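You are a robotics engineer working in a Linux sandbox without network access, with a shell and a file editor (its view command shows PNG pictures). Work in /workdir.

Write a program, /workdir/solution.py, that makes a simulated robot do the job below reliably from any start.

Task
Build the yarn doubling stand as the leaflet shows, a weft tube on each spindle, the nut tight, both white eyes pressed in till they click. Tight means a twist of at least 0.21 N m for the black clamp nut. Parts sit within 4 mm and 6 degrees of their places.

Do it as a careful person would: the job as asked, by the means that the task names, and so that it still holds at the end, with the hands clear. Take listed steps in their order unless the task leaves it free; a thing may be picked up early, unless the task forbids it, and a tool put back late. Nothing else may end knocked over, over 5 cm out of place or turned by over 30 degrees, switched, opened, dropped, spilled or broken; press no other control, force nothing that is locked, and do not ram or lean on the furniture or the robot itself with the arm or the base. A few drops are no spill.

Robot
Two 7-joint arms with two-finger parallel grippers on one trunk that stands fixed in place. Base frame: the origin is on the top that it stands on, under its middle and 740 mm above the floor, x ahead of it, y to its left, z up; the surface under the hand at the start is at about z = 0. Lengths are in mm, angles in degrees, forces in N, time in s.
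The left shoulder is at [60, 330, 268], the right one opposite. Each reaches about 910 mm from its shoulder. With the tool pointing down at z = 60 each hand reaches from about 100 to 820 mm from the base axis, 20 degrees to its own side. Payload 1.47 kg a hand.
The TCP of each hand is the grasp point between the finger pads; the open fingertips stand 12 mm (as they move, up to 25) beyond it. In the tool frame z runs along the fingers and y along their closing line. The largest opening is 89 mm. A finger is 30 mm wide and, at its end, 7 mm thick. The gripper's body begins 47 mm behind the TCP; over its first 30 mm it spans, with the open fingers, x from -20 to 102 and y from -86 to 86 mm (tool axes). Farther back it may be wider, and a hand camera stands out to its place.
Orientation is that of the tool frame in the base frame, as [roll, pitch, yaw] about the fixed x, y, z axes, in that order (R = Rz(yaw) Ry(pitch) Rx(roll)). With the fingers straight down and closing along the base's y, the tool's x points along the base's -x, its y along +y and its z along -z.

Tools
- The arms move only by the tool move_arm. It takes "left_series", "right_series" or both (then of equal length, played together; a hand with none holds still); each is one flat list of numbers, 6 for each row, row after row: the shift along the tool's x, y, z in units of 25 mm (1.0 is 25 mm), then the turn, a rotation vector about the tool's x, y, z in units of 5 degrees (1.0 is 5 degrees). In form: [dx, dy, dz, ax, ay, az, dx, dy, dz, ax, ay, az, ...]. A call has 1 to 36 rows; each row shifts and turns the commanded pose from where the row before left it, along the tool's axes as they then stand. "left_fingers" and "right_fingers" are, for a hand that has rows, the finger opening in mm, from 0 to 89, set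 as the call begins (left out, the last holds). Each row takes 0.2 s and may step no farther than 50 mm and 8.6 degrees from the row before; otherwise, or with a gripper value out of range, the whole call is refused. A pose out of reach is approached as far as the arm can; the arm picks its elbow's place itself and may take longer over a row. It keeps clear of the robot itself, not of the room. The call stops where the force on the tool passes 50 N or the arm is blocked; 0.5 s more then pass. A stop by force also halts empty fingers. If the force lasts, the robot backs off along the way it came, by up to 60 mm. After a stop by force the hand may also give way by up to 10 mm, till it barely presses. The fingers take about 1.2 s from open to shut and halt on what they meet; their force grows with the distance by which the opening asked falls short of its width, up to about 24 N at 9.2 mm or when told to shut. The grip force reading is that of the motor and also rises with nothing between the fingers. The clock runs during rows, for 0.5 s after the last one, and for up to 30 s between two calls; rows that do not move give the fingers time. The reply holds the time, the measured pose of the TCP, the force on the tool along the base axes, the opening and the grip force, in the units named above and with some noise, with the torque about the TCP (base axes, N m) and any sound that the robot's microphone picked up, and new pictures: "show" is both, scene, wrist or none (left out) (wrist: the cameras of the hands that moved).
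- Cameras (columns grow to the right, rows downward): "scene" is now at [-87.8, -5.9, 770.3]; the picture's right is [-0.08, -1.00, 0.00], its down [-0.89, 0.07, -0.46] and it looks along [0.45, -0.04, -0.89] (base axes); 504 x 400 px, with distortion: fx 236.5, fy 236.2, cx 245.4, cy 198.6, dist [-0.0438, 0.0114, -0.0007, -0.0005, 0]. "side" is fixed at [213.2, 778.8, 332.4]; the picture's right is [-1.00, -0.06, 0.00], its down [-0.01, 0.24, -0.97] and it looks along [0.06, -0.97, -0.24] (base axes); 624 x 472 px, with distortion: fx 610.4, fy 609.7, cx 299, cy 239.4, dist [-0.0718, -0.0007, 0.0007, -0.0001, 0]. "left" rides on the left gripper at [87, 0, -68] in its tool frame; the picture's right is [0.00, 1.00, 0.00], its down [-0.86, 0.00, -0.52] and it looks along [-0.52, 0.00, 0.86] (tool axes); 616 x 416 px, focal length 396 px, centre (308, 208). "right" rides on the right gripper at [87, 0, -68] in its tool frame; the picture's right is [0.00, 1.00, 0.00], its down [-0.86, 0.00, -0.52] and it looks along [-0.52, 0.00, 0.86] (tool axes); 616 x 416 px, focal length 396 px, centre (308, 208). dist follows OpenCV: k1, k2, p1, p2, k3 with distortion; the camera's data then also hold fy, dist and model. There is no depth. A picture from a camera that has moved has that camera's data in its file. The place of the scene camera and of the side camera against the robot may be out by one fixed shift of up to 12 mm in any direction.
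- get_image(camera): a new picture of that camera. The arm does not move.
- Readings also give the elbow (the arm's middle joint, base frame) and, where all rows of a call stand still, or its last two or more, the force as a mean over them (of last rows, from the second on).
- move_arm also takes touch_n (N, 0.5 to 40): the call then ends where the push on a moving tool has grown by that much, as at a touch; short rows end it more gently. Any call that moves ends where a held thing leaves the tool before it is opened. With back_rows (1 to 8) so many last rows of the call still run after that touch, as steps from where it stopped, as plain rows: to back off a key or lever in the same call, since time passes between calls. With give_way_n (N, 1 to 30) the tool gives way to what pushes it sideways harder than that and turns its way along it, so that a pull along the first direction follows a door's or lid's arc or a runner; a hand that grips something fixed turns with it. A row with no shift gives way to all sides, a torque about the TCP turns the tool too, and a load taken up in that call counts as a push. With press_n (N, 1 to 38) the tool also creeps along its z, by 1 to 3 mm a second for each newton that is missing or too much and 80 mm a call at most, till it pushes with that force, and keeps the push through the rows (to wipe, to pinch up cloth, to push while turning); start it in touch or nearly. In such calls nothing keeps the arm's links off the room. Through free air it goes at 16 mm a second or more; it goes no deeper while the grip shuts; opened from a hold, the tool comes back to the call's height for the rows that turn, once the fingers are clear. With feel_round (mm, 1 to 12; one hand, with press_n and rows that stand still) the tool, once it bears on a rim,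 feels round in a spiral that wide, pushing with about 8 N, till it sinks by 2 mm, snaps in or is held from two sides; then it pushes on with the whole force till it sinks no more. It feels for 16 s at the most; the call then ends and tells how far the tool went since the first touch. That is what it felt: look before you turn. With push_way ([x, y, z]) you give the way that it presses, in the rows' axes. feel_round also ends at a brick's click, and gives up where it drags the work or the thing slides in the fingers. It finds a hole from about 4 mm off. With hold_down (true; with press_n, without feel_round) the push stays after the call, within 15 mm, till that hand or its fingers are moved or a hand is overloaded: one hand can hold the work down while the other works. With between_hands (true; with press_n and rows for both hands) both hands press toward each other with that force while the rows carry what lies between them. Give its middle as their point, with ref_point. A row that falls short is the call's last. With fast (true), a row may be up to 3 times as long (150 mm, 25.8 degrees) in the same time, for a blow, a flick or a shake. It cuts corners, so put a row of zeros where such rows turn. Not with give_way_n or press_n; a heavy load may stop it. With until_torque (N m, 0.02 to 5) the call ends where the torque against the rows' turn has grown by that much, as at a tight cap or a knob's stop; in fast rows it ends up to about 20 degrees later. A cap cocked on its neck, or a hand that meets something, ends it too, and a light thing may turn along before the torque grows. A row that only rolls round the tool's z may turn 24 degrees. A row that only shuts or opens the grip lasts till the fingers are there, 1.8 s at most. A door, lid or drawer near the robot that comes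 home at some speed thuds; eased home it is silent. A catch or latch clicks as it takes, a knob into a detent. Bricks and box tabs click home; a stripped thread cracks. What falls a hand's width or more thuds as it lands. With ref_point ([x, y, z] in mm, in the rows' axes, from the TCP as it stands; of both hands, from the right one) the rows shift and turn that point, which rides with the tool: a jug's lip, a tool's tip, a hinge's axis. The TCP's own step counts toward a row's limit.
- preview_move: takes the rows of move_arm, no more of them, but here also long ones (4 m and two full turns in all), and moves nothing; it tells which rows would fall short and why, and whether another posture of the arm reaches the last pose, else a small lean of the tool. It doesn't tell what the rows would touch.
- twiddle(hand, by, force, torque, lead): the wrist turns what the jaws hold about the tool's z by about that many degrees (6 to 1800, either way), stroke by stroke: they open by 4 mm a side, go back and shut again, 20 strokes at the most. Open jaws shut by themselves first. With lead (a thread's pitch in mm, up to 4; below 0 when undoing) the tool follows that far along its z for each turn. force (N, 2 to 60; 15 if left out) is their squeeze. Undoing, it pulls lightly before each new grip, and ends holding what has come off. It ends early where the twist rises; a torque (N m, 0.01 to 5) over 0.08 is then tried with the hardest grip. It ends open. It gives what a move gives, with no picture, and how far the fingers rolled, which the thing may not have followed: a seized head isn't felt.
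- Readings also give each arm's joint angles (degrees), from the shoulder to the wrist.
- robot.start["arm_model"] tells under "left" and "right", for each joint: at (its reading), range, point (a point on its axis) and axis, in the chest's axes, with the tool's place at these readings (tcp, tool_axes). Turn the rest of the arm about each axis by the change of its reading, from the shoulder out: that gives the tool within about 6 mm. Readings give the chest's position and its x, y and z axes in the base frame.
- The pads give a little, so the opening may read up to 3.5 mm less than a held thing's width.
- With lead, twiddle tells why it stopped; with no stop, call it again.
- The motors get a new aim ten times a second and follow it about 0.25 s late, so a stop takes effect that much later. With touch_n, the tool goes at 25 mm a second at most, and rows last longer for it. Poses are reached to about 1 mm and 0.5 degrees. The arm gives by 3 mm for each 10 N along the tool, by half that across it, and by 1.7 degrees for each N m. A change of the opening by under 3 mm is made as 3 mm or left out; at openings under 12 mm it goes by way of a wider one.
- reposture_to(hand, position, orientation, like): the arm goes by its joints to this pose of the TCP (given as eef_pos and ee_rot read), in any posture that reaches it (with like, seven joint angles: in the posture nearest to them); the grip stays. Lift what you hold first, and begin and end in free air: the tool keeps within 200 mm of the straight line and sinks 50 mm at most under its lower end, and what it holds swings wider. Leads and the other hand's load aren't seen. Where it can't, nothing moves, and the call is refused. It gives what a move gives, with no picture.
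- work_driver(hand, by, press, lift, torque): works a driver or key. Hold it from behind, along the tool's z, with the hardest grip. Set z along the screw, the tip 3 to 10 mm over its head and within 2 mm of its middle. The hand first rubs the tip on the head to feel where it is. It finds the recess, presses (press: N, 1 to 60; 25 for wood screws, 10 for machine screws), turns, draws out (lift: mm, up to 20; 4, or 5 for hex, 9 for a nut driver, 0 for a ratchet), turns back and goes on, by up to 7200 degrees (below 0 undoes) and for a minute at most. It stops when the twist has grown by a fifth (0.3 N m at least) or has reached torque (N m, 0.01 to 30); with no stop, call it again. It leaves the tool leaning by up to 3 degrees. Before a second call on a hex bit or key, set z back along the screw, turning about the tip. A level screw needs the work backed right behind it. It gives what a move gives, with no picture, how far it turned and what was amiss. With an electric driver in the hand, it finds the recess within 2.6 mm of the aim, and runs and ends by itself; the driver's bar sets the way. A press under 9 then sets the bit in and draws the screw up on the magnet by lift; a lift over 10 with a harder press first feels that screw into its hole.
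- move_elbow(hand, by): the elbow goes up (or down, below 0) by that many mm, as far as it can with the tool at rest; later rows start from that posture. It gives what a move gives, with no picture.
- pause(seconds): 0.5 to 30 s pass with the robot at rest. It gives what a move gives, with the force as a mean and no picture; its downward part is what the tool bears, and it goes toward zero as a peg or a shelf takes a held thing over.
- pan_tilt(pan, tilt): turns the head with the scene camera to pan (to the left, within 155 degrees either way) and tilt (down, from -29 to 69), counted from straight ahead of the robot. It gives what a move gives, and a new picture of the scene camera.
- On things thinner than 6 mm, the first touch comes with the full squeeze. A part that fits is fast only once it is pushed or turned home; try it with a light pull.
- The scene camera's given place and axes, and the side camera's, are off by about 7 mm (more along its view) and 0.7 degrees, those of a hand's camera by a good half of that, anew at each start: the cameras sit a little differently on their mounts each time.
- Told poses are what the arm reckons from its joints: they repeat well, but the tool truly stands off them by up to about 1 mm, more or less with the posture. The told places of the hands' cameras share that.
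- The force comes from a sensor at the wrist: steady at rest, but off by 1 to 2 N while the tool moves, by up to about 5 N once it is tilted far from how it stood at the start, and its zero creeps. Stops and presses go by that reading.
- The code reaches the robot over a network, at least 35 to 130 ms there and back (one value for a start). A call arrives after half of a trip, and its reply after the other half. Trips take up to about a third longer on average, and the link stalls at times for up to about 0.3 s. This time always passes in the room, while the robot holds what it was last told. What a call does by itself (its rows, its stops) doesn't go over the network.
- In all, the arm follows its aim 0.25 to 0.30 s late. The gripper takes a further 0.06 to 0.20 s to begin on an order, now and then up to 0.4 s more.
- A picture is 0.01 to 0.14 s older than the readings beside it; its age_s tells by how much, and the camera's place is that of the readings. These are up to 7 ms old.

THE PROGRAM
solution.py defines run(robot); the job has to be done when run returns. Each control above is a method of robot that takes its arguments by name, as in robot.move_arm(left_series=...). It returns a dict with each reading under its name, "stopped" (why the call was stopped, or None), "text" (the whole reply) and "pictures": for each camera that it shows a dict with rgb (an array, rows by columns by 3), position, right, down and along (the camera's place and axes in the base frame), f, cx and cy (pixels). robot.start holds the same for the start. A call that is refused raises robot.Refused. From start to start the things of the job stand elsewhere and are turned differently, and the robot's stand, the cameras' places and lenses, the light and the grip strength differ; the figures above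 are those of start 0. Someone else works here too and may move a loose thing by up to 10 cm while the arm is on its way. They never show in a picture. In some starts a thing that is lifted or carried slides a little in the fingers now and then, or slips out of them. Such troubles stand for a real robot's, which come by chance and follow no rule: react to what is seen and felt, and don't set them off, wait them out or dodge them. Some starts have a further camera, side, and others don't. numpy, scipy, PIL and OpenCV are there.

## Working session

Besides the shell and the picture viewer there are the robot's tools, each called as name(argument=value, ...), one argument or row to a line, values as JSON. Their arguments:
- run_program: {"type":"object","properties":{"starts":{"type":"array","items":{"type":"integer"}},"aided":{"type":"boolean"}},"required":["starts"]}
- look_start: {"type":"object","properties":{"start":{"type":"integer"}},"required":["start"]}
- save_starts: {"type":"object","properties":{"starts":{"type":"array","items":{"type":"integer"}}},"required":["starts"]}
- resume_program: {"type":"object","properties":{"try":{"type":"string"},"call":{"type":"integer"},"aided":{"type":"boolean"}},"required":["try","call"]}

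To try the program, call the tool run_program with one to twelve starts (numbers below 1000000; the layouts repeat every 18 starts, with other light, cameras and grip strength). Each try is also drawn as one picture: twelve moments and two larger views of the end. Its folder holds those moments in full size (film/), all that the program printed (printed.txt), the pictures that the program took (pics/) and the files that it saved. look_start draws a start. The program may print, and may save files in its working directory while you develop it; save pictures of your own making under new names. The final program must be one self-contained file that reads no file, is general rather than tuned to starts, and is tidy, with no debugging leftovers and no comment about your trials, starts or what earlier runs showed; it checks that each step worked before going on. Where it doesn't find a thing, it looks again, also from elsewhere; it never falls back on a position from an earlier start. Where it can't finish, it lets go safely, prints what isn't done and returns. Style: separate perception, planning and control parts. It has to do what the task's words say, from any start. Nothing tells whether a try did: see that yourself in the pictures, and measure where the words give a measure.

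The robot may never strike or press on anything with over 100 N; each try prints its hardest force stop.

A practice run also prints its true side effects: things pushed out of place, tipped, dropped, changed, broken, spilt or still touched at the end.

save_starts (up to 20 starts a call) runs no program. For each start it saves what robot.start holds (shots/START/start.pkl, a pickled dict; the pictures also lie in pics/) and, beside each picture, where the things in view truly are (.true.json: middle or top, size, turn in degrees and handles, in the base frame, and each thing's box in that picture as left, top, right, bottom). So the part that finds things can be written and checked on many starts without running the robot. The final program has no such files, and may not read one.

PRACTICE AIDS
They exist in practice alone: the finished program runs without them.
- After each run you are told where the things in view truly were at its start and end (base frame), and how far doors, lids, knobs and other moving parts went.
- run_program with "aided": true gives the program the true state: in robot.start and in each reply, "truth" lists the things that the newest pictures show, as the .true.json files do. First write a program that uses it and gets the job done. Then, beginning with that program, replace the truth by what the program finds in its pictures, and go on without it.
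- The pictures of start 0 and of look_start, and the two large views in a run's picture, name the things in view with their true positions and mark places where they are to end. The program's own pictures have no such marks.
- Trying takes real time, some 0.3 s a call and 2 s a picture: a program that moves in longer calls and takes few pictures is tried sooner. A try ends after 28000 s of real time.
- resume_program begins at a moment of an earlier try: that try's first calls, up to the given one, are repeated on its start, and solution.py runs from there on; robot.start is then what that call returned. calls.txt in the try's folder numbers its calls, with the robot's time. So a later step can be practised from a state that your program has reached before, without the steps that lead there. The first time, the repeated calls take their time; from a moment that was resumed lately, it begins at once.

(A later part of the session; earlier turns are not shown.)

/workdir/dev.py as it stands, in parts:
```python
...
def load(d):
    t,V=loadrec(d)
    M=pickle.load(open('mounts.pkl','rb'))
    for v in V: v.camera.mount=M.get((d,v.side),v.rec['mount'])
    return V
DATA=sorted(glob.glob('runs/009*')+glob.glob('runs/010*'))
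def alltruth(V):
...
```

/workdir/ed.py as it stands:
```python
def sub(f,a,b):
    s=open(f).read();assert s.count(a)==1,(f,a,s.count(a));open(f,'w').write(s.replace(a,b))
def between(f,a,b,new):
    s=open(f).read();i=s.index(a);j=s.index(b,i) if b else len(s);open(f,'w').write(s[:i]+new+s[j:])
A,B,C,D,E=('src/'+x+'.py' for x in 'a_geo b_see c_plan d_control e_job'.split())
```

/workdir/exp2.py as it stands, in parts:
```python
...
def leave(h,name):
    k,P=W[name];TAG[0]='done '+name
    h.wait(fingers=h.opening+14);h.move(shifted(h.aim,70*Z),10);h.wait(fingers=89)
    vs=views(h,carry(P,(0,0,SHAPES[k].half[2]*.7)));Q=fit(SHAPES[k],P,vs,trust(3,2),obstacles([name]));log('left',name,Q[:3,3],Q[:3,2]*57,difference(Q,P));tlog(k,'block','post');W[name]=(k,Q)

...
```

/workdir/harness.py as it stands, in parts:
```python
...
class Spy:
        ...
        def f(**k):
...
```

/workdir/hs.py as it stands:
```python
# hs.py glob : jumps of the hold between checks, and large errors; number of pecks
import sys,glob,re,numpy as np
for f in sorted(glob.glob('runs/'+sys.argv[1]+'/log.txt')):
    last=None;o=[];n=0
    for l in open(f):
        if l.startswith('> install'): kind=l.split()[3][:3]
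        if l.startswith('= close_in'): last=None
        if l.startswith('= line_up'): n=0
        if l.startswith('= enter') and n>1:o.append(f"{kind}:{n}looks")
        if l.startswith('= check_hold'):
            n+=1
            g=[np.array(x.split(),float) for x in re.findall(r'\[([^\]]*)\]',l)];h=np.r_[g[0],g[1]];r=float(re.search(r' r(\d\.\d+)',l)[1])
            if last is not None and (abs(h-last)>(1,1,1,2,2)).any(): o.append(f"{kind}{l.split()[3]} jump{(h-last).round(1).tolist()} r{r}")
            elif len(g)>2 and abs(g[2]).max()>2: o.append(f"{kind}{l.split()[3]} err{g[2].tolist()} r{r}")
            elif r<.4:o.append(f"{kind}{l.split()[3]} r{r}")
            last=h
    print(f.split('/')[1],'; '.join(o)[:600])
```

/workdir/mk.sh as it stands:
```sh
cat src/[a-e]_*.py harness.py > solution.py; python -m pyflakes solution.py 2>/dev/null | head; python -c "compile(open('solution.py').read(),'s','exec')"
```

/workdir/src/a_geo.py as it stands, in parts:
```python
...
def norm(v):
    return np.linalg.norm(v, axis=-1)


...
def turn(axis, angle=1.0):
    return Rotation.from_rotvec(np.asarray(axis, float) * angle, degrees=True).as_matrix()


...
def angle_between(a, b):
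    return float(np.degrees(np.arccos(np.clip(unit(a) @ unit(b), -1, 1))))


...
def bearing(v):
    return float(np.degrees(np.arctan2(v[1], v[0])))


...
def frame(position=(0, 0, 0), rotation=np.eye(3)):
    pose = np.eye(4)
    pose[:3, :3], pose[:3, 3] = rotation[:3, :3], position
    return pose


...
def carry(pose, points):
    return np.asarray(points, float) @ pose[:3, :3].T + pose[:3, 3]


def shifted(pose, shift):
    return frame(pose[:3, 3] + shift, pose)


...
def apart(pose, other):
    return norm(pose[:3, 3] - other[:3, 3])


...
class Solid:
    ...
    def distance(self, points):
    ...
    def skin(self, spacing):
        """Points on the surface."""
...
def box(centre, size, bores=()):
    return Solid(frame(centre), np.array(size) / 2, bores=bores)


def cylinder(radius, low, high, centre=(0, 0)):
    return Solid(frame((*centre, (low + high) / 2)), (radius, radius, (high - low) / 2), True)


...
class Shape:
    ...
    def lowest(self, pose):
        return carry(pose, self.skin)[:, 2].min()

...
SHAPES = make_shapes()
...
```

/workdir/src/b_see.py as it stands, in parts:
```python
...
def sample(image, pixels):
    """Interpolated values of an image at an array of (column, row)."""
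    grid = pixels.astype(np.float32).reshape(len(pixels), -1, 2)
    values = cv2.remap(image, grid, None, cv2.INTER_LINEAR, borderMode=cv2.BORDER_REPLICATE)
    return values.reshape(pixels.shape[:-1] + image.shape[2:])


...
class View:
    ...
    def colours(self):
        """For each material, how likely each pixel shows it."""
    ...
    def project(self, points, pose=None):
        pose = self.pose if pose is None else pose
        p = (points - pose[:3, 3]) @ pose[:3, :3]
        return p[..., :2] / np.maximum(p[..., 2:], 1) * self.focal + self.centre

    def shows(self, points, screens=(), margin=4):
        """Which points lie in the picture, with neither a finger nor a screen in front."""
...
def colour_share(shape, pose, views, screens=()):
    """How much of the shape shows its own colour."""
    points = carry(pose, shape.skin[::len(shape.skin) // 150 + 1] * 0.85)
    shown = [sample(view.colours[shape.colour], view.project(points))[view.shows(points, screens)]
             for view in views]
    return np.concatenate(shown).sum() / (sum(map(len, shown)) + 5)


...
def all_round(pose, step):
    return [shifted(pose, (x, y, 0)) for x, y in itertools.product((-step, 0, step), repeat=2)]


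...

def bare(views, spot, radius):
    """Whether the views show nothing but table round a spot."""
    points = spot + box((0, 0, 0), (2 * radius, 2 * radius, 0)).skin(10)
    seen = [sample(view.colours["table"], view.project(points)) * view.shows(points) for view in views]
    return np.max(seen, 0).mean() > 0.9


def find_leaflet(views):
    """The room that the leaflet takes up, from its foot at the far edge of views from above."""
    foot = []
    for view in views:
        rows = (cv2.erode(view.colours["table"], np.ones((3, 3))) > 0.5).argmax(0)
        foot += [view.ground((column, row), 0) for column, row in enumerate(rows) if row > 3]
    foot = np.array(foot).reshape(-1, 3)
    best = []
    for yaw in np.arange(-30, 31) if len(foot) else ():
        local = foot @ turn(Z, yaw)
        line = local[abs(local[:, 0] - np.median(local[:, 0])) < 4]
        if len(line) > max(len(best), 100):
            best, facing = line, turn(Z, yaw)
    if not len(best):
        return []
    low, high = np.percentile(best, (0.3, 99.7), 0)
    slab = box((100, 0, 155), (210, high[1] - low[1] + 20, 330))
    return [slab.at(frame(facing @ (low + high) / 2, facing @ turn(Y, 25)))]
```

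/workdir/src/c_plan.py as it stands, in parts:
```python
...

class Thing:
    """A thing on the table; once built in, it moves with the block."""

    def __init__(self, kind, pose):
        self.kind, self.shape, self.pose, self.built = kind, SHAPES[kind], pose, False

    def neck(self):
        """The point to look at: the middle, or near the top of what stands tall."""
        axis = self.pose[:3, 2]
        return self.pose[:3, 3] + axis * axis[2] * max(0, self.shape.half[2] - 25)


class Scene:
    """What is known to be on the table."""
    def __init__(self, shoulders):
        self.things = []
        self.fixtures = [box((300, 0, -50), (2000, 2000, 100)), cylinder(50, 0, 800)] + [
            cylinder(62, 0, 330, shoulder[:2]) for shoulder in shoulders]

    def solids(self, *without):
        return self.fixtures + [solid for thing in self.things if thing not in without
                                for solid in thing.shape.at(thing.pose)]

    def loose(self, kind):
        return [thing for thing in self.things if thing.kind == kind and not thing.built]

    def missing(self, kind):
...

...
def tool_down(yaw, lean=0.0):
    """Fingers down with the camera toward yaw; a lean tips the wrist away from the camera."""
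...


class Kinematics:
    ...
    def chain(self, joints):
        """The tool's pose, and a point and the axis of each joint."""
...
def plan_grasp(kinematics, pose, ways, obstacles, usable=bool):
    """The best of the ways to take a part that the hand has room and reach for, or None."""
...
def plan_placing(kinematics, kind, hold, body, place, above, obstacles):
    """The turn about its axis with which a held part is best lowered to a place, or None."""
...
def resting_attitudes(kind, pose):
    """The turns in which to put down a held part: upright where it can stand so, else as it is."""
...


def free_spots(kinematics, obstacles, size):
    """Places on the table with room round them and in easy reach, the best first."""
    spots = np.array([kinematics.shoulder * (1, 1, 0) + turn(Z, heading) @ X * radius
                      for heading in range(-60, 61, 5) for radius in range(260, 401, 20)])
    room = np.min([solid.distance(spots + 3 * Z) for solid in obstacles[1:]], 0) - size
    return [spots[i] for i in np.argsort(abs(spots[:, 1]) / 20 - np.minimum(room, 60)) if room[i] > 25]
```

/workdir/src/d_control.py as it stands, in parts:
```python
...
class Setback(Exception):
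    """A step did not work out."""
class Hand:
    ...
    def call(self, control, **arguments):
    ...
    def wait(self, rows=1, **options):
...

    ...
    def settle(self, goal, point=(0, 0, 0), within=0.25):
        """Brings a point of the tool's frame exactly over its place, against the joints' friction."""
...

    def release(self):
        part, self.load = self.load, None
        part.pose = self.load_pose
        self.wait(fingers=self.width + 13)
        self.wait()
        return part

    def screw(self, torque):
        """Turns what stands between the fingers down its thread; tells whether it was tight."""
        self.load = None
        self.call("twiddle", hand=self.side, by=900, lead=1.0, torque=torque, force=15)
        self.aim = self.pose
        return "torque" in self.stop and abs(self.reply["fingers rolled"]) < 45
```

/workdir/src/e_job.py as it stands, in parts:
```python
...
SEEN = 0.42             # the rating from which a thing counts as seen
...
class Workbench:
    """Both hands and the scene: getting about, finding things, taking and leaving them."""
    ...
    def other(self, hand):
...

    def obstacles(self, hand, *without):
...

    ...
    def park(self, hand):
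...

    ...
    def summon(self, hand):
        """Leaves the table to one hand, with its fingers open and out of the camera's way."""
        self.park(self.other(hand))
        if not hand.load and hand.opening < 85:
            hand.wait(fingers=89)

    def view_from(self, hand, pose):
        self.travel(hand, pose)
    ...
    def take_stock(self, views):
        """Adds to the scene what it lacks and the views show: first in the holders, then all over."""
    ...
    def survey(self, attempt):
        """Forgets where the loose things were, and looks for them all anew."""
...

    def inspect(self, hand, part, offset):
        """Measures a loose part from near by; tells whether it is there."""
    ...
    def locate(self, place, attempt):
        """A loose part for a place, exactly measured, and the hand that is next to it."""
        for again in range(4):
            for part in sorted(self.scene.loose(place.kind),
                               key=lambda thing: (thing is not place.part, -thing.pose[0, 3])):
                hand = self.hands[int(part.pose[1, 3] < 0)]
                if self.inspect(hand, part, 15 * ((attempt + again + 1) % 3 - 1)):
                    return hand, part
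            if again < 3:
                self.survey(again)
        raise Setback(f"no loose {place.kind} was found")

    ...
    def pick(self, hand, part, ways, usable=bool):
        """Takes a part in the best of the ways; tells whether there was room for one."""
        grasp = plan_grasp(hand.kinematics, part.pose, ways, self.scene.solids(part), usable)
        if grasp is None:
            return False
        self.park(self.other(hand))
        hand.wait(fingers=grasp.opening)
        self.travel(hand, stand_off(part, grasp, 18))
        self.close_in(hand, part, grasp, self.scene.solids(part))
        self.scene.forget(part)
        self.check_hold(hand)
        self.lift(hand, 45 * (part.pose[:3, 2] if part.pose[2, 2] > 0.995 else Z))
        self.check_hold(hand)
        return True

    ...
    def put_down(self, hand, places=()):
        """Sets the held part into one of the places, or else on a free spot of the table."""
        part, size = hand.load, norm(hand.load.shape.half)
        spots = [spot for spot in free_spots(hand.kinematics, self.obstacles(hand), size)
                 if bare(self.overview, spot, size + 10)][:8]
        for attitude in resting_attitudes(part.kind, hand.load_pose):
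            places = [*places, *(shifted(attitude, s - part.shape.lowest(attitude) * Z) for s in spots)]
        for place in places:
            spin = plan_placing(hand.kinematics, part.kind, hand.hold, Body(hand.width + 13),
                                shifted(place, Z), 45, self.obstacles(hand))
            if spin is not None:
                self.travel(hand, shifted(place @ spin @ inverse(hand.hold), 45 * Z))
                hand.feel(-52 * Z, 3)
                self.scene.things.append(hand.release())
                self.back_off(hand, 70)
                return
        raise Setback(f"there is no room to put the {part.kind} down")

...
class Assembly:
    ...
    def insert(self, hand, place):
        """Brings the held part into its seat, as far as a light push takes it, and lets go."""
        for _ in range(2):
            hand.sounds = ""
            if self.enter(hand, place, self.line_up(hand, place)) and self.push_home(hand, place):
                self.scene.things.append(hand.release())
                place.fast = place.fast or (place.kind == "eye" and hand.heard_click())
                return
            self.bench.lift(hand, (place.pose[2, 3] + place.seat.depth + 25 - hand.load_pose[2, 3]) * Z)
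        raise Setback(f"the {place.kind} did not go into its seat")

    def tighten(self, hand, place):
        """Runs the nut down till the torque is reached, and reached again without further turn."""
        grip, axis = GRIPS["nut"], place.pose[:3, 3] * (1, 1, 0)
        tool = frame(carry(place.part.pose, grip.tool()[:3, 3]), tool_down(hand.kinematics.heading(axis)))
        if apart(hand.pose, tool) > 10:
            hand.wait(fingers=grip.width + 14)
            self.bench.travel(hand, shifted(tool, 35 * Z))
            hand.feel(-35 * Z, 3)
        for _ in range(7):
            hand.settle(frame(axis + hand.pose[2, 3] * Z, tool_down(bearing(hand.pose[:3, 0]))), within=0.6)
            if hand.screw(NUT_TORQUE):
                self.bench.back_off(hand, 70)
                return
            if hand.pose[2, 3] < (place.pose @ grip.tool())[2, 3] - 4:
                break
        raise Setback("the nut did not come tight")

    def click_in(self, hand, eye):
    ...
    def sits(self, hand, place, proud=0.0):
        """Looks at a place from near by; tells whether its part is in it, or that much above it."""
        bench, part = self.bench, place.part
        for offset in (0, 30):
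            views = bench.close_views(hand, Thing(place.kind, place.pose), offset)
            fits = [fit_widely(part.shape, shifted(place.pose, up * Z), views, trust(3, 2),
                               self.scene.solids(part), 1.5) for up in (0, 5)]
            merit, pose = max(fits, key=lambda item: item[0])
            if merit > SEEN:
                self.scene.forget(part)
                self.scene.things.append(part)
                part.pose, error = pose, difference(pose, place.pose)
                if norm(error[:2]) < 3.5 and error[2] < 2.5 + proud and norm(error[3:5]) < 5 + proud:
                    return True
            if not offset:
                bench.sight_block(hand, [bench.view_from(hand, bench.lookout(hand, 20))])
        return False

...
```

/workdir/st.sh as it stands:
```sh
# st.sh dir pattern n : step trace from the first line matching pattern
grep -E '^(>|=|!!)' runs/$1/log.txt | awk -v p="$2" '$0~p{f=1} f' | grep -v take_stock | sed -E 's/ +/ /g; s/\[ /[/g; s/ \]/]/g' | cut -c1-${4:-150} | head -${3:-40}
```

```bash
cd /workdir && python - <<'E'
exec(open('ed.py').read())
between(C,'def free_spots(',None,'''def free_places(kinematics, obstacles, shape, attitude):
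    """Poses on the table with room round them and in easy reach, the best first."""
    spots = np.array([kinematics.shoulder * (1, 1, 0) + turn(Z, heading) @ X * radius
                      for heading in range(-60, 61, 5) for radius in range(260, 421, 20)])
    shadows = spots[:, None] + carry(attitude, shape.skin[::5]) * (1, 1, 0) + 3 * Z
    room = np.min([solid.distance(shadows).min(1) for solid in obstacles if solid is not TABLE], 0)
    return [shifted(attitude, spots[i] - shape.lowest(attitude) * Z)
            for i in np.argsort(abs(spots[:, 1]) / 20 - np.minimum(room, 60)) if room[i] > 25]
''')
sub(C,'''        self.fixtures = [box((300, 0, -50), (2000, 2000, 100)), cylinder(50, 0, 800)] + [
            cylinder(62, 0, 330, shoulder[:2]) for shoulder in shoulders]''','''        self.fixtures = [TABLE, TRUNK] + [cylinder(62, 0, 330, point[:2]) for point in shoulders]''')
sub(C,'''class Thing:''','''TABLE, TRUNK = box((300, 0, -50), (2000, 2000, 100)), cylinder(50, 0, 800)


class Thing:''')
between(B,'def bare(','def find_leaflet','''def bare(views, shape, pose):
    """Whether the views show nothing but table where a shape would lie, and round it."""
    points = np.vstack([carry(p, shape.skin[::9]) for p in all_round(pose, 15)]) * (1, 1, 0)
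    seen = [sample(view.colours["table"], view.project(points)) * view.shows(points) for view in views]
    return np.max(seen, 0).mean() > 0.9


''')
between(E,'        part, size = hand.load','            spin = plan_placing(hand.kinematics, part.kind','''        part = hand.load
        on_table = (pose for attitude in resting_attitudes(part.kind, hand.load_pose)
                    for pose in free_places(hand.kinematics, self.obstacles(hand), part.shape, attitude)[:20]
                    if bare(self.overview, part.shape, pose))
        for place in itertools.chain(places, on_table):
''')
sub(E,'''        grasp = plan_grasp(hand.kinematics, part.pose, ways, self.scene.solids(part), usable)
        if grasp is None:
            return False
        self.park(self.other(hand))
''','''        self.park(self.other(hand))
        grasp = plan_grasp(hand.kinematics, part.pose, ways, self.obstacles(hand, part), usable)
        if grasp is None:
            return False
''')
sub(E,'''        for again in range(4):
            for part in sorted(''','''        for again in range(4):
            if again or self.scene.missing(place.kind):
                self.survey(again)
            for part in sorted(''')
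sub(E,'''            if again < 3:
                self.survey(again)
''','')
sub(E,'''                self.scene.things.append(hand.release())
                place.fast''','''                self.scene.things.append(hand.leave() if place.kind == "nut" else hand.release())
                place.fast''')
sub(E,''', as far as a light push takes it, and lets go."""''',''', as far as a light push takes it."""''')
sub(E,'''            hand.settle(frame(axis + hand.pose[2, 3] * Z, tool_down(bearing(hand.pose[:3, 0]))), within=0.6)
            if hand.screw''','''            if hand.screw''')
sub(E,'''                break
        raise Setback("the nut did not come tight")''','''                break
            hand.settle(frame(axis + hand.pose[2, 3] * Z, tool_down(bearing(hand.pose[:3, 0]))), within=0.6)
        raise Setback("the nut did not come tight")''')
between(D,'    def release(self):','        self.call("twiddle"','''    def leave(self):
        """Counts the load as a thing of the scene again; gives it."""
        part, self.load = self.load, None
        part.pose = self.load_pose
        return part

    def release(self):
        part = self.leave()
        self.wait(fingers=self.width + 13)
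        self.wait()
        return part

    def screw(self, torque):
        """Turns what stands between the fingers down its thread; tells whether it was tight."""
''')
sub(E,'''            merit, pose = max(fits, key=lambda item: item[0])
            if merit > SEEN:''','''            merit, pose = max(fits, key=lambda item: item[0])
            if merit > SEEN and colour_share(part.shape, pose, views, self.scene.solids(part)) > 0.35:''')
E
sh mk.sh
cat > t7.py <<'E'
exec(open('dev.py').read())
def bench():
    b=Workbench.__new__(Workbench);b.scene=Scene([np.array((60,330,268.)),np.array((60,-330,268.))]);return b
if __name__=='__main__':
  for d in DATA[int(sys.argv[1])::2]:
    V=load(d);tr=alltruth(V[:1]+V);S=[v for v in V if v.tag=='survey'];b=bench()
    t=Thing('block',[T for k,T,_ in tr if k=='block'][0]);t.built=True;b.scene.things.append(t);b.scene.fixtures+=find_leaflet(S);b.take_stock(S)
    o=[k for k in SHAPES if b.scene.missing(k)]
    for t in b.scene.things:
        e=min(apart(t.pose,T) for k,T,_ in tr if k==t.kind)
        if e>3:o.append('%s %.0f'%(t.kind,e))
    for tag in sorted(set(v.tag for v in V if v.tag.startswith('see'))):
        S=[v for v in V if v.tag==tag];k=tag[4:].rstrip('2')
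        if not b.scene.loose(k): continue
        t=min(b.scene.loose(k),key=lambda t:norm(S[0].project(t.pose[:3,3])-S[0].centre));b.close_views=lambda *a:S
        ok=b.inspect(None,t,0);e,tl=min((apart(t.pose,T),tl) for kk,T,tl in tr if kk==k);a=angle_between(t.pose[:3,2],Z)
        if not ok or e>2 or abs(a-tl)>3:o.append('I:%s %s %.1f %.0f(%d)'%(k,ok,e,a,tl))
    print(d[-2:],o,end=' ',flush=True)
E
(timeout 560 python t7.py 0 > o1.txt 2>&1 &  timeout 560 python t7.py 1 >o2.txt 2>&1; wait); cat o1.txt o2.txt
```

```text
18 [] 20 [] 22 [] 26 [] 32 [] 34 ['I:spindle True 2.3 0(0)', 'I:spindle True 2.6 0(0)'] 19 ['I:spindle True 2.0 0(0)'] 21 [] 23 [] 29 [] 33 [] 35 ['eye 4', 'I:bar True 2.8 1(0)', 'I:eye True 3.5 1(0)', 'I:nut True 4.4 0(0)'] 
```

run_program(
  starts=[51,53,50,36,52,55,56,57,59,60],
  aided=true,
)

```text
start 51: the program ran to its end; ended at 759 s after 281 calls; force stops 0; side effects: none; picture: runs/013_start51/film.png
truly, at the start (base frame, mm): dark oak block middle [314.0, 51.0, 17.0], turned 171.0 degrees; steel spindle middle [385.0, 344.0, 68.0], turned -100.0 degrees; orange weft tube middle [429.0, 273.0, 41.0], turned -169.0 degrees; steel spindle middle [371.0, 266.0, 68.0], turned -100.0 degrees; purple weft tube middle [259.0, 268.0, 44.0], turned 31.0 degrees; square post middle [434.0, -319.0, 109.0], turned -96.0 degrees; guide bar middle [368.0, -179.0, 13.0], turned 2.0 degrees; black clamp nut middle [335.0, -304.0, 14.0], turned 144.0 degrees; white thread eye middle [416.0, -261.0, 16.0], turned -100.0 degrees; white thread eye middle [230.0, -309.0, 10.0], turned -93.0 degrees; doubling stand leaflet middle [609.0, 14.0, 133.0], turned -91.0 degrees; fittings board middle [364.0, -271.0, 13.0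], turned -96.0 degrees; weft board middle [334.0, 313.0, 14.0], turned -100.0 degrees
truly, at the end (base frame, mm): dark oak block middle [314.0, 51.0, 17.0], turned 171.0 degrees; steel spindle middle [393.0, 38.0, 72.0], turned -114.0 degrees; orange weft tube middle [429.0, 273.0, 41.0], turned -169.0 degrees; steel spindle middle [255.0, 183.0, 4.0], turned 145.0 degrees; purple weft tube middle [259.0, 268.0, 44.0], turned 31.0 degrees; square post middle [434.0, -319.0, 109.0], turned -96.0 degrees; guide bar middle [368.0, -179.0, 13.0], turned 2.0 degrees; black clamp nut middle [335.0, -304.0, 14.0], turned 144.0 degrees; white thread eye middle [416.0, -261.0, 16.0], turned -100.0 degrees; white thread eye middle [230.0, -309.0, 10.0], turned -93.0 degrees; weft board middle [334.0, 313.0, 14.0], turned -100.0 degrees; blue towel middle [290.0, 566.0, 26.0], its own corners [[234.0, 480.0, 9.0], [267.0, 535.0, 1.0], [325.0, 650.0, 1.0], [230.0, 530.0, 14.0]], 16% lying open; fittings board middle [364.0, -271.0, 13.0], turned -96.0 degrees
truly, parts that move: left window handle turns from 0 (shut) to 90 (open) degrees: 0 at the start, 0 to 0 on the way, 0 at the end
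Setback: the spindle slipped out of the fingers.
Setback: no loose spindle was found.
Setback: there is no room to take hold of the spindle.
Setback: there is no room to take hold of the spindle.
Setback: there is no room to take hold of the spindle.
Stopped, as the spindle could not be fitted. Not done: spindle, purple tube, orange tube, post, bar, nut, eye, eye.

start 53: the program ran to its end; ended at 1188 s after 506 calls; force stops 0; side effects: none; picture: runs/013_start53/film.png
truly, at the start (base frame, mm): dark oak block middle [301.0, -30.0, 17.0], turned 46.0 degrees; steel spindle middle [352.0, 334.0, 68.0], turned -69.0 degrees; orange weft tube middle [431.0, 288.0, 41.0], turned 0.0 degrees; steel spindle middle [380.0, 259.0, 68.0], turned -69.0 degrees; purple weft tube middle [256.0, 279.0, 44.0], turned -87.0 degrees; square post middle [435.0, -320.0, 109.0], turned -90.0 degrees; guide bar middle [360.0, -225.0, 14.0], turned 0.0 degrees; black clamp nut middle [446.0, -268.0, 14.0], turned -99.0 degrees; white thread eye middle [349.0, -277.0, 16.0], turned -59.0 degrees; white thread eye middle [203.0, -308.0, 10.0], turned -58.0 degrees; doubling stand leaflet middle [610.0, 0.0, 133.0], turned -90.0 degrees; fittings board middle [360.0, -280.0, 13.0], turned -90.0 degrees; weft board middle [324.0, 280.0, 14.0], turned -69.0 degrees
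truly, at the end (base frame, mm): dark oak block middle [301.0, -30.0, 17.0], turned 46.0 degrees; steel spindle middle [356.0, 28.0, 72.0], turned -89.0 degrees; orange weft tube middle [354.0, 28.0, 72.0], turned -24.0 degrees; steel spindle middle [246.0, -88.0, 72.0], turned -89.0 degrees; purple weft tube middle [245.0, -88.0, 72.0], turned -137.0 degrees; square post middle [302.0, -30.0, 113.0], turned -44.0 degrees; guide bar middle [302.0, -30.0, 195.0], turned 46.0 degrees; black clamp nut middle [302.0, -30.0, 210.0], turned -174.0 degrees; white thread eye middle [357.0, 28.0, 203.0], turned -1.0 degrees; white thread eye middle [246.0, -87.0, 203.0], turned 9.0 degrees; blue towel middle [290.0, 566.0, 26.0], its own corners [[234.0, 480.0, 9.0], [267.0, 535.0, 1.0], [325.0, 650.0, 1.0], [230.0, 530.0, 14.0]], 16% lying open; fittings board middle [360.0, -280.0, 13.0], turned -90.0 degrees; weft board middle [324.0, 280.0, 14.0], turned -69.0 degrees
truly, parts that move: left window handle turns from 0 (shut) to 90 (open) degrees: 0 at the start, 0 to 0 on the way, 0 at the end
Setback: the eye was no longer in its place.
The stand is built.

start 50: the program ran to its end; ended at 1055 s after 467 calls; force stops 0; side effects: none; picture: runs/013_start50/film.png
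truly, at the start (base frame, mm): dark oak block middle [237.0, 11.0, 17.0], turned 21.0 degrees; steel spindle middle [339.0, 363.0, 68.0], turned -93.0 degrees; orange weft tube middle [205.0, 264.0, 44.0], turned 27.0 degrees; steel spindle middle [335.0, 283.0, 68.0], turned -93.0 degrees; purple weft tube middle [390.0, 276.0, 41.0], turned 15.0 degrees; square post middle [390.0, -300.0, 109.0], turned -92.0 degrees; guide bar middle [414.0, -233.0, 14.0], turned 7.0 degrees; black clamp nut middle [190.0, -304.0, 10.0], turned 85.0 degrees; white thread eye middle [284.0, -246.0, 16.0], turned -67.0 degrees; white thread eye middle [227.0, -237.0, 17.0], turned -133.0 degrees; doubling stand leaflet middle [560.0, 50.0, 133.0], turned -90.0 degrees; weft board middle [292.0, 325.0, 14.0], turned -93.0 degrees; fittings board middle [316.0, -257.0, 13.0], turned -92.0 degrees
truly, at the end (base frame, mm): dark oak block middle [237.0, 11.0, 17.0], turned 21.0 degrees; steel spindle middle [162.0, -18.0, 72.0], turned -144.0 degrees; orange weft tube middle [311.0, 38.0, 72.0], turned 53.0 degrees; steel spindle middle [311.0, 39.0, 72.0], turned -114.0 degrees; purple weft tube middle [162.0, -19.0, 72.0], turned -75.0 degrees; square post middle [247.0, 102.0, 101.0], turned -6.0 degrees; guide bar middle [414.0, -233.0, 14.0], turned 7.0 degrees; black clamp nut middle [190.0, -304.0, 10.0], turned 85.0 degrees; white thread eye middle [284.0, -246.0, 16.0], turned -67.0 degrees; white thread eye middle [227.0, -237.0, 17.0], turned -133.0 degrees; weft board middle [292.0, 325.0, 14.0], turned -93.0 degrees; fittings board middle [316.0, -257.0, 13.0], turned -92.0 degrees; blue towel middle [240.0, 616.0, 26.0], its own corners [[184.0, 530.0, 9.0], [217.0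, 585.0, 1.0], [275.0, 700.0, 1.0], [180.0, 580.0, 14.0]], 16% lying open
truly, parts that move: left window handle turns from 0 (shut) to 90 (open) degrees: 0 at the start, 0 to 0 on the way, 0 at the end; left window sash turns from 0 (shut) to 80 (open) degrees: 0 at the start, 0 to 0 on the way, 0 at the end
Setback: the post does not sit in its place.
Setback: the post does not sit in its place.
Setback: the post did not go into its seat.
Setback: the post slipped out of the fingers.
Setback: no loose post was found.
Stopped, as the post could not be fitted. Not done: post, bar, nut, eye, eye.

start 36: the program ran to its end; ended at 1073 s after 457 calls; force stops 0; side effects: none; picture: runs/013_start36/film.png
truly, at the start (base frame, mm): dark oak block middle [248.0, -116.0, 17.0], turned 12.0 degrees; steel spindle middle [333.0, 286.0, 68.0], turned -91.0 degrees; orange weft tube middle [391.0, 290.0, 41.0], turned -69.0 degrees; steel spindle middle [332.0, 206.0, 68.0], turned -91.0 degrees; purple weft tube middle [366.0, 147.0, 41.0], turned -106.0 degrees; square post middle [385.0, -370.0, 109.0], turned -90.0 degrees; guide bar middle [310.0, -275.0, 14.0], turned 0.0 degrees; black clamp nut middle [274.0, -326.0, 14.0], turned 88.0 degrees; white thread eye middle [370.0, -324.0, 16.0], turned 98.0 degrees; white thread eye middle [198.0, -357.0, 16.0], turned -56.0 degrees; doubling stand leaflet middle [553.0, -90.0, 133.0], turned -90.0 degrees; fittings board middle [310.0, -330.0, 13.0], turned -90.0 degrees; weft board middle [288.0, 247.0, 14.0], turned -91.0 degrees
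truly, at the end (base frame, mm): dark oak block middle [248.0, -116.0, 17.0], turned 12.0 degrees; steel spindle middle [170.0, -133.0, 72.0], turned -138.0 degrees; orange weft tube middle [326.0, -98.0, 72.0], turned -124.0 degrees; steel spindle middle [326.0, -99.0, 72.0], turned -108.0 degrees; purple weft tube middle [171.0, -133.0, 72.0], turned -111.0 degrees; square post middle [248.0, -116.0, 113.0], turned -78.0 degrees; guide bar middle [248.0, -116.0, 195.0], turned 13.0 degrees; black clamp nut middle [248.0, -116.0, 210.0], turned 100.0 degrees; white thread eye middle [326.0, -98.0, 203.0], turned -135.0 degrees; white thread eye middle [170.0, -133.0, 203.0], turned -3.0 degrees; fittings board middle [310.0, -330.0, 13.0], turned -90.0 degrees; blue towel middle [240.0, 516.0, 26.0], its own corners [[184.0, 430.0, 9.0], [217.0, 485.0, 1.0], [275.0, 600.0, 1.0], [180.0, 480.0, 14.0]], 16% lying open; weft board middle [288.0, 247.0, 14.0], turned -91.0 degrees; doubling stand leaflet middle [553.0, -90.0, 133.0], turned -90.0 degrees
The stand is built.

start 52: the program ran to its end; ended at 1321 s after 617 calls; force stops 0; side effects: none; picture: runs/013_start52/film.png
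truly, at the start (base frame, mm): dark oak block middle [273.0, -30.0, 17.0], turned 146.0 degrees; steel spindle middle [340.0, 280.0, 68.0], turned -98.0 degrees; orange weft tube middle [298.0, 319.0, 44.0], turned 83.0 degrees; steel spindle middle [329.0, 201.0, 68.0], turned -98.0 degrees; purple weft tube middle [190.0, 219.0, 42.0], turned 81.0 degrees; square post middle [385.0, -370.0, 109.0], turned -90.0 degrees; guide bar middle [257.0, -307.0, 14.0], turned 2.0 degrees; black clamp nut middle [336.0, -385.0, 14.0], turned -73.0 degrees; white thread eye middle [329.0, -231.0, 10.0], turned -4.0 degrees; white thread eye middle [240.0, -392.0, 18.0], turned -90.0 degrees; weft board middle [290.0, 247.0, 14.0], turned -98.0 degrees; doubling stand leaflet middle [558.0, -59.0, 133.0], turned -91.0 degrees; fittings board middle [310.0, -330.0, 13.0], turned -90.0 degrees; blue towel middle [240.0, 516.0, 26.0], its own corners [[184.0, 430.0, 9.0], [217.0, 485.0, 1.0], [275.0, 600.0, 1.0], [180.0, 480.0, 14.0]], 16% lying open
truly, at the end (base frame, mm): dark oak block middle [273.0, -30.0, 17.0], turned 146.0 degrees; steel spindle middle [339.0, -74.0, 72.0], turned -111.0 degrees; orange weft tube middle [208.0, 16.0, 72.0], turned 43.0 degrees; steel spindle middle [207.0, 15.0, 72.0], turned -109.0 degrees; purple weft tube middle [339.0, -73.0, 72.0], turned 48.0 degrees; square post middle [273.0, -30.0, 113.0], turned -34.0 degrees; guide bar middle [257.0, -307.0, 14.0], turned 2.0 degrees; black clamp nut middle [336.0, -385.0, 14.0], turned -73.0 degrees; white thread eye middle [329.0, -231.0, 10.0], turned -4.0 degrees; white thread eye middle [240.0, -392.0, 18.0], turned -90.0 degrees; fittings board middle [310.0, -330.0, 13.0], turned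 -90.0 degrees; blue towel middle [240.0, 516.0, 26.0], its own corners [[184.0, 430.0, 9.0], [217.0, 485.0, 1.0], [275.0, 600.0, 1.0], [180.0, 480.0, 14.0]], 16% lying open; weft board middle [290.0, 247.0, 14.0], turned -98.0 degrees
truly, parts that move: left window handle turns from 0 (shut) to 90 (open) degrees: 0 at the start, 0 to 0 on the way, 0 at the end
Setback: the post did not go into its seat.
Setback: the post does not sit in its place.
Setback: the post does not sit in its place.
Setback: the post does not sit in its place.
Setback: the post does not sit in its place.
Stopped, as the post could not be fitted. Not done: post, bar, nut, eye, eye.

start 55: the program ran to its end; ended at 1108 s after 448 calls; force stops 0; side effects: none; picture: runs/013_start55/film.png
truly, at the start (base frame, mm): dark oak block middle [239.0, 17.0, 17.0], turned 166.0 degrees; steel spindle middle [329.0, 383.0, 68.0], turned -93.0 degrees; orange weft tube middle [384.0, 329.0, 41.0], turned 123.0 degrees; steel spindle middle [325.0, 303.0, 68.0], turned -93.0 degrees; purple weft tube middle [254.0, 329.0, 44.0], turned -154.0 degrees; square post middle [372.0, -274.0, 109.0], turned -94.0 degrees; guide bar middle [312.0, -153.0, 14.0], turned -23.0 degrees; black clamp nut middle [283.0, -276.0, 14.0], turned -116.0 degrees; white thread eye middle [195.0, -222.0, 16.0], turned 107.0 degrees; white thread eye middle [289.0, -224.0, 16.0], turned 154.0 degrees; doubling stand leaflet middle [550.0, 56.0, 133.0], turned -94.0 degrees; fittings board middle [300.0, -228.0, 13.0], turned -94.0 degrees; weft board middle [282.0, 345.0, 14.0], turned -93.0 degrees
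truly, at the end (base frame, mm): dark oak block middle [239.0, 17.0, 17.0], turned 166.0 degrees; steel spindle middle [317.0, -2.0, 72.0], turned -134.0 degrees; orange weft tube middle [162.0, 37.0, 72.0], turned 58.0 degrees; steel spindle middle [161.0, 36.0, 72.0], turned -134.0 degrees; purple weft tube middle [316.0, -2.0, 72.0], turned 152.0 degrees; square post middle [239.0, 17.0, 113.0], turned -14.0 degrees; guide bar middle [239.0, 17.0, 195.0], turned -14.0 degrees; black clamp nut middle [239.0, 17.0, 210.0], turned -67.0 degrees; white thread eye middle [317.0, -3.0, 203.0], turned 167.0 degrees; white thread eye middle [162.0, 37.0, 203.0], turned -139.0 degrees; weft board middle [282.0, 345.0, 14.0], turned -93.0 degrees; fittings board middle [300.0, -228.0, 13.0], turned -94.0 degrees; blue towel middle [240.0, 616.0, 26.0], its own corners [[184.0, 530.0, 9.0], [217.0, 585.0, 1.0], [275.0, 700.0, 1.0], [180.0, 580.0, 14.0]], 16% lying open
Setback: the post does not sit in its place.
The stand is built.

start 56: the program ran to its end; ended at 1410 s after 620 calls; force stops 0; side effects: none; picture: runs/013_start56/film.png
truly, at the start (base frame, mm): dark oak block middle [353.0, 49.0, 17.0], turned -165.0 degrees; steel spindle middle [382.0, 305.0, 68.0], turned -94.0 degrees; orange weft tube middle [419.0, 364.0, 41.0], turned 52.0 degrees; steel spindle middle [377.0, 225.0, 68.0], turned -94.0 degrees; purple weft tube middle [318.0, 225.0, 44.0], turned 42.0 degrees; square post middle [435.0, -320.0, 109.0], turned -90.0 degrees; guide bar middle [360.0, -225.0, 14.0], turned 0.0 degrees; black clamp nut middle [380.0, -270.0, 14.0], turned 18.0 degrees; white thread eye middle [258.0, -305.0, 16.0], turned 178.0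 degrees; white thread eye middle [250.0, -343.0, 16.0], turned 162.0 degrees; doubling stand leaflet middle [610.0, 0.0, 133.0], turned -90.0 degrees; weft board middle [335.0, 268.0, 14.0], turned -94.0 degrees; fittings board middle [360.0, -280.0, 13.0], turned -90.0 degrees
truly, at the end (base frame, mm): dark oak block middle [353.0, 49.0, 17.0], turned -165.0 degrees; steel spindle middle [276.0, 29.0, 72.0], turned -120.0 degrees; orange weft tube middle [419.0, 364.0, 41.0], turned 52.0 degrees; steel spindle middle [385.0, 306.0, 32.0], turned -96.0 degrees; purple weft tube middle [318.0, 225.0, 44.0], turned 42.0 degrees; square post middle [435.0, -320.0, 109.0], turned -90.0 degrees; guide bar middle [360.0, -225.0, 14.0], turned 0.0 degrees; black clamp nut middle [380.0, -270.0, 14.0], turned 18.0 degrees; white thread eye middle [258.0, -305.0, 16.0], turned 178.0 degrees; white thread eye middle [250.0, -343.0, 16.0], turned 162.0 degrees; blue towel middle [290.0, 566.0, 26.0], its own corners [[234.0, 480.0, 9.0], [267.0, 535.0, 1.0], [325.0, 650.0, 1.0], [230.0, 530.0, 14.0]], 16% lying open; fittings board middle [360.0, -280.0, 13.0], turned -90.0 degrees; weft board middle [335.0, 268.0, 14.0], turned -94.0 degrees
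truly, parts that move: left window handle turns from 0 (shut) to 90 (open) degrees: 0 at the start, 0 to 0 on the way, 0 at the end
Setback: the spindle did not go into its seat.
Setback: there is no room to take hold of the spindle.
Setback: no loose spindle was found.
Setback: no loose spindle was found.
Setback: no loose spindle was found.
Stopped, as the spindle could not be fitted. Not done: spindle, purple tube, orange tube, post, bar, nut, eye, eye.

start 57: the program ran to its end; ended at 1500 s after 571 calls; force stops 0; side effects: none; picture: runs/013_start57/film.png
truly, at the start (base frame, mm): dark oak block middle [262.0, -43.0, 17.0], turned 163.0 degrees; steel spindle middle [360.0, 274.0, 68.0], turned -98.0 degrees; orange weft tube middle [308.0, 252.0, 44.0], turned 95.0 degrees; steel spindle middle [349.0, 194.0, 68.0], turned -98.0 degrees; purple weft tube middle [243.0, 185.0, 44.0], turned -126.0 degrees; square post middle [383.0, -370.0, 109.0], turned -87.0 degrees; guide bar middle [333.0, -239.0, 12.0], turned -3.0 degrees; black clamp nut middle [285.0, -303.0, 14.0], turned -14.0 degrees; white thread eye middle [328.0, -326.0, 16.0], turned -168.0 degrees; white thread eye middle [197.0, -311.0, 16.0], turned 32.0 degrees; doubling stand leaflet middle [551.0, -42.0, 133.0], turned -90.0 degrees; weft board middle [310.0, 240.0, 14.0], turned -98.0 degrees; fittings board middle [307.0, -334.0, 13.0], turned -87.0 degrees
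truly, at the end (base frame, mm): dark oak block middle [262.0, -43.0, 17.0], turned 163.0 degrees; steel spindle middle [338.0, -66.0, 72.0], turned -121.0 degrees; orange weft tube middle [186.0, -19.0, 72.0], turned 25.0 degrees; steel spindle middle [185.0, -20.0, 72.0], turned -122.0 degrees; purple weft tube middle [339.0, -67.0, 72.0], turned -120.0 degrees; square post middle [261.0, -43.0, 113.0], turned -17.0 degrees; guide bar middle [261.0, -43.0, 195.0], turned -17.0 degrees; black clamp nut middle [261.0, -43.0, 210.0], turned 6.0 degrees; white thread eye middle [185.0, -20.0, 203.0], turned -95.0 degrees; white thread eye middle [338.0, -66.0, 203.0], turned 53.0 degrees; fittings board middle [306.0, -334.0, 13.0], turned -87.0 degrees; blue towel middle [240.0, 516.0, 26.0], its own corners [[184.0, 430.0, 9.0], [217.0, 485.0, 1.0], [275.0, 600.0, 1.0], [180.0, 480.0, 14.0]], 16% lying open; weft board middle [310.0, 240.0, 14.0], turned -98.0 degrees
truly, parts that move: left window handle turns from 0 (shut) to 90 (open) degrees: 0 at the start, 0 to 0 on the way, 0 at the end
Setback: no loose post was found.
Setback: there is no room to take hold of the post.
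The stand is built.

start 59: the program ran to its end; ended at 998 s after 434 calls; force stops 0; side effects: none; picture: runs/013_start59/film.png
truly, at the start (base frame, mm): dark oak block middle [328.0, 31.0, 17.0], turned -11.0 degrees; steel spindle middle [385.0, 347.0, 68.0], turned -78.0 degrees; orange weft tube middle [276.0, 347.0, 44.0], turned 101.0 degrees; steel spindle middle [401.0, 269.0, 68.0], turned -78.0 degrees; purple weft tube middle [293.0, 205.0, 44.0], turned -58.0 degrees; square post middle [435.0, -320.0, 109.0], turned -90.0 degrees; guide bar middle [305.0, -193.0, 14.0], turned -10.0 degrees; black clamp nut middle [424.0, -276.0, 14.0], turned 91.0 degrees; white thread eye middle [236.0, -281.0, 10.0], turned -45.0 degrees; white thread eye middle [366.0, -339.0, 16.0], turned -4.0 degrees; doubling stand leaflet middle [606.0, -16.0, 133.0], turned -90.0 degrees; fittings board middle [360.0, -280.0, 13.0], turned -90.0 degrees; weft board middle [349.0, 299.0, 14.0], turned -78.0 degrees
truly, at the end (base frame, mm): dark oak block middle [328.0, 31.0, 17.0], turned -11.0 degrees; steel spindle middle [249.0, 47.0, 72.0], turned -116.0 degrees; orange weft tube middle [249.0, 48.0, 72.0], turned 62.0 degrees; steel spindle middle [406.0, 17.0, 72.0], turned -86.0 degrees; purple weft tube middle [407.0, 17.0, 72.0], turned -43.0 degrees; square post middle [327.0, 32.0, 113.0], turned -11.0 degrees; guide bar middle [327.0, 32.0, 195.0], turned -11.0 degrees; black clamp nut middle [327.0, 32.0, 210.0], turned -27.0 degrees; white thread eye middle [406.0, 16.0, 203.0], turned 10.0 degrees; white thread eye middle [249.0, 47.0, 203.0], turned 60.0 degrees; weft board middle [349.0, 299.0, 14.0], turned -78.0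 degrees; fittings board middle [360.0, -280.0, 13.0], turned -90.0 degrees; blue towel middle [290.0, 566.0, 26.0], its own corners [[234.0, 480.0, 9.0], [267.0, 535.0, 1.0], [325.0, 650.0, 1.0], [230.0, 530.0, 14.0]], 16% lying open
The stand is built.

start 60: the program ran to its end; ended at 1289 s after 556 calls; force stops 0; side effects: none; picture: runs/013_start60/film.png
truly, at the start (base frame, mm): dark oak block middle [280.0, -100.0, 17.0], turned -5.0 degrees; steel spindle middle [350.0, 312.0, 68.0], turned -92.0 degrees; orange weft tube middle [241.0, 269.0, 44.0], turned 30.0 degrees; steel spindle middle [347.0, 232.0, 68.0], turned -92.0 degrees; purple weft tube middle [262.0, 178.0, 42.0], turned 103.0 degrees; square post middle [385.0, -320.0, 109.0], turned -90.0 degrees; guide bar middle [310.0, -225.0, 14.0], turned 0.0 degrees; black clamp nut middle [298.0, -309.0, 14.0], turned -109.0 degrees; white thread eye middle [374.0, -277.0, 16.0], turned 61.0 degrees; white thread eye middle [181.0, -315.0, 10.0], turned 53.0 degrees; fittings board middle [310.0, -280.0, 13.0], turned -90.0 degrees; doubling stand leaflet middle [551.0, 5.0, 133.0], turned -87.0 degrees; weft board middle [304.0, 274.0, 14.0], turned -92.0 degrees
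truly, at the end (base frame, mm): dark oak block middle [280.0, -100.0, 17.0], turned -5.0 degrees; steel spindle middle [359.0, -108.0, 72.0], turned -111.0 degrees; orange weft tube middle [199.0, -91.0, 72.0], turned -38.0 degrees; steel spindle middle [200.0, -93.0, 72.0], turned -118.0 degrees; purple weft tube middle [359.0, -108.0, 72.0], turned 130.0 degrees; square post middle [279.0, -100.0, 113.0], turned -5.0 degrees; guide bar middle [280.0, -100.0, 195.0], turned -4.0 degrees; black clamp nut middle [279.0, -100.0, 210.0], turned -96.0 degrees; white thread eye middle [200.0, -94.0, 203.0], turned 33.0 degrees; white thread eye middle [359.0, -106.0, 203.0], turned 138.0 degrees; fittings board middle [310.0, -280.0, 13.0], turned -90.0 degrees; weft board middle [304.0, 274.0, 14.0], turned -92.0 degrees; blue towel middle [240.0, 566.0, 26.0], its own corners [[184.0, 480.0, 9.0], [217.0, 535.0, 1.0], [275.0, 650.0, 1.0], [180.0, 530.0, 14.0]], 16% lying open
truly, parts that move: left window handle turns from 0 (shut) to 90 (open) degrees: 0 at the start, 0 to 0 on the way, 0 at the end
Setback: the block was not found.
The stand is built.
```

```bash
cd /workdir; python hs.py '013*'; for s in 50 52; do echo $s; sh st.sh 013_start$s 'install.*post' 200 | grep -v -E 'check_hold|sight_block' | head -17; done
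```

```text
013_start36 
013_start50 posv90 err[0.8, -0.2, 13.1] r0.74; posv91 err[0.7, -0.7, 14.0] r0.74; posv92 err[0.2, 0.4, 13.7] r0.79; posv93 err[-0.0, -0.2, 13.9] r0.73; posv94 err[0.4, -0.9, 13.5] r0.74; posv95 err[0.4, -1.0, 13.0] r0.75; posv96 err[0.1, -0.3, 13.0] r0.75; pos:3looks; posv105 err[-0.4, 0.3, 11.2] r0.79; posv106 err[-0.2, 0.0, 11.6] r0.76
013_start51 
013_start52 spi:2looks; posv62 err[0.7, 0.1, 3.3] r0.56; posv63 err[0.9, 0.1, 3.6] r0.61; posv64 err[0.7, 0.6, 3.0] r0.57; posv65 err[0.0, 0.1, 2.7] r0.63; posv90 err[0.1, -1.8, 2.3] r0.67
013_start53 
013_start55 
013_start56 spiv33 err[0.0, -0.3, 10.9] r0.52; spiv34 err[0.3, -0.2, 10.7] r0.65; spiv35 err[0.0, 0.2, 10.7] r0.56; spiv36 err[-0.7, 0.4, 10.4] r0.55; spi:2looks; spiv37 err[1.5, -0.5, 10.0] r0.67; spiv38 err[0.2, 0.0, 9.8] r0.54; spiv39 err[1.7, -0.9, 9.2] r0.62; spiv40 err[1.8, -0.7, 9.3] r0.63; spiv41 err[0.1, -0.5, 9.3] r0.59; spiv42 err[-0.1, -0.6, 9.3] r0.6; spiv43 err[-0.1, -0.1, 9.2] r0.59; spiv44 err[1.4, -0.2, 8.9] r0.51; spiv45 err[0.7, -0.1, 8.6] r0.46; spiv46 err[0.6, -0.7, 8.5] r0.51; spiv47 err[1.5, -0.7, 8.2] r0.57; spiv48 err[1.6, -0.9, 8.2] r0.56; spiv49 err[3.4, -1.3, 7.9] r0.53; spiv50
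013_start57 bar:3looks
013_start59 
013_start60 nutv90 err[1.5, 1.3, -3.4] r0.05; nutv101 err[1.5, 1.3, -8.7] r0.23; eyev140 err[-0.3, -0.1, -3.1] r0.21; eyev141 err[-0.0, -0.4, -5.1] r0.15
50
> install #192 post 0
= inspect #197 v57 True r0.86 post [389.7 -299.9 108.8] tilt 0.0 err [-0.3 0.1 -0.2] tilt 0
> pick #197
= close_in #205 v58 r0.86 lean 0 open 14 post [389.8 -299.6 108.9] tilt 0.2 err [-0.2 -0.6 -0.1] tilt 0
= line_up #210 v61 r0.89 block [237. 10.5 16.9] tilt 0.0 err [0. -0.5 -0.1] tilt 0
= enter #216 v62 True [1. 0.4 15.3] F[-1.3 0.1 -0.1]
= push_home #217 v62 True [0.6 0.5 1.2] F[-0.9 -0.1 1.1]
= sits #245 v73 False r0.73 [0.9 0.3 1.1 -0.6 0.1 -89.7] post [237.6 11.1 113.6] tilt 0.6 err [0.6 1.1 0.6] tilt 0
!! SETBACK #245 install the post does not sit in its place
> let_go #245
> install #247 post 1
= sits #251 v75 True r0.65 [0.3 -0.7 0.3 -0. 0. 0.3] post [237. 10.2 112.8] tilt 0.1 err [-0. 0.2 -0.2] tilt 0
= sits #261 v80 False r0.58 [0.6 -0.6 0.3 -0. 0. 0.3] post [237. 10.2 112.8] tilt 0.1 err [-0. 0.2 -0.2] tilt 0
!! SETBACK #261 install the post does not sit in its place
> let_go #261
> install #263 post 2
= sits #273 v85 False r0.67 [0.8 -0.3 0.3 -0. 0. 0.3] post [237. 10.2 112.8] tilt 0.1 err [-0. 0.2 -0.2] tilt 0
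52
> install #194 post 0
= inspect #199 v58 True r0.82 post [385.2 -369.9 108.1] tilt 0.1 err [0.2 0.1 -0.9] tilt 0
> pick #199
= close_in #207 v59 r0.90 lean 0 open 14 post [385.6 -369.9 108.2] tilt 0.1 err [0.6 0.1 -0.8] tilt 0
= line_up #212 v62 r0.91 block [274.1 -29.9 17.] tilt 0.0 err [1.1 0.1 0.] tilt 0
= enter #220 v63 True [-1. -0.1 14.] F[0.9 0.1 -0.4]
= push_home #228 v63 False [-1.4 -0. 4.8] F[0.9 1. -2.1]
= line_up #231 v64 r0.91 block [273.9 -30.2 17.1] tilt 0.0 err [0.9 -0.2 0.1] tilt 0
= enter #239 v65 True [-0.5 0.2 14.7] F[1.2 0.4 -0.2]
= push_home #247 v65 False [-0.5 0.6 4.5] F[1.2 1.1 -2.]
!! SETBACK #248 install the post did not go into its seat
> let_go #248
> put_down #250
> install #256 post 1
= sits #267 v70 False r0.12 [112.8 -340.5 18.9 -0.2 -0.1 124.9] post [386.3 -370.6 131.4] tilt 0.2 err [-94.7 -0.6 106.4] tilt 100
= inspect #271 v72 False r0.16 post [386.3 -370.6 131.4] tilt 0.2 err [-94.7 -0.6 106.4] tilt 100
> survey #271 1
```

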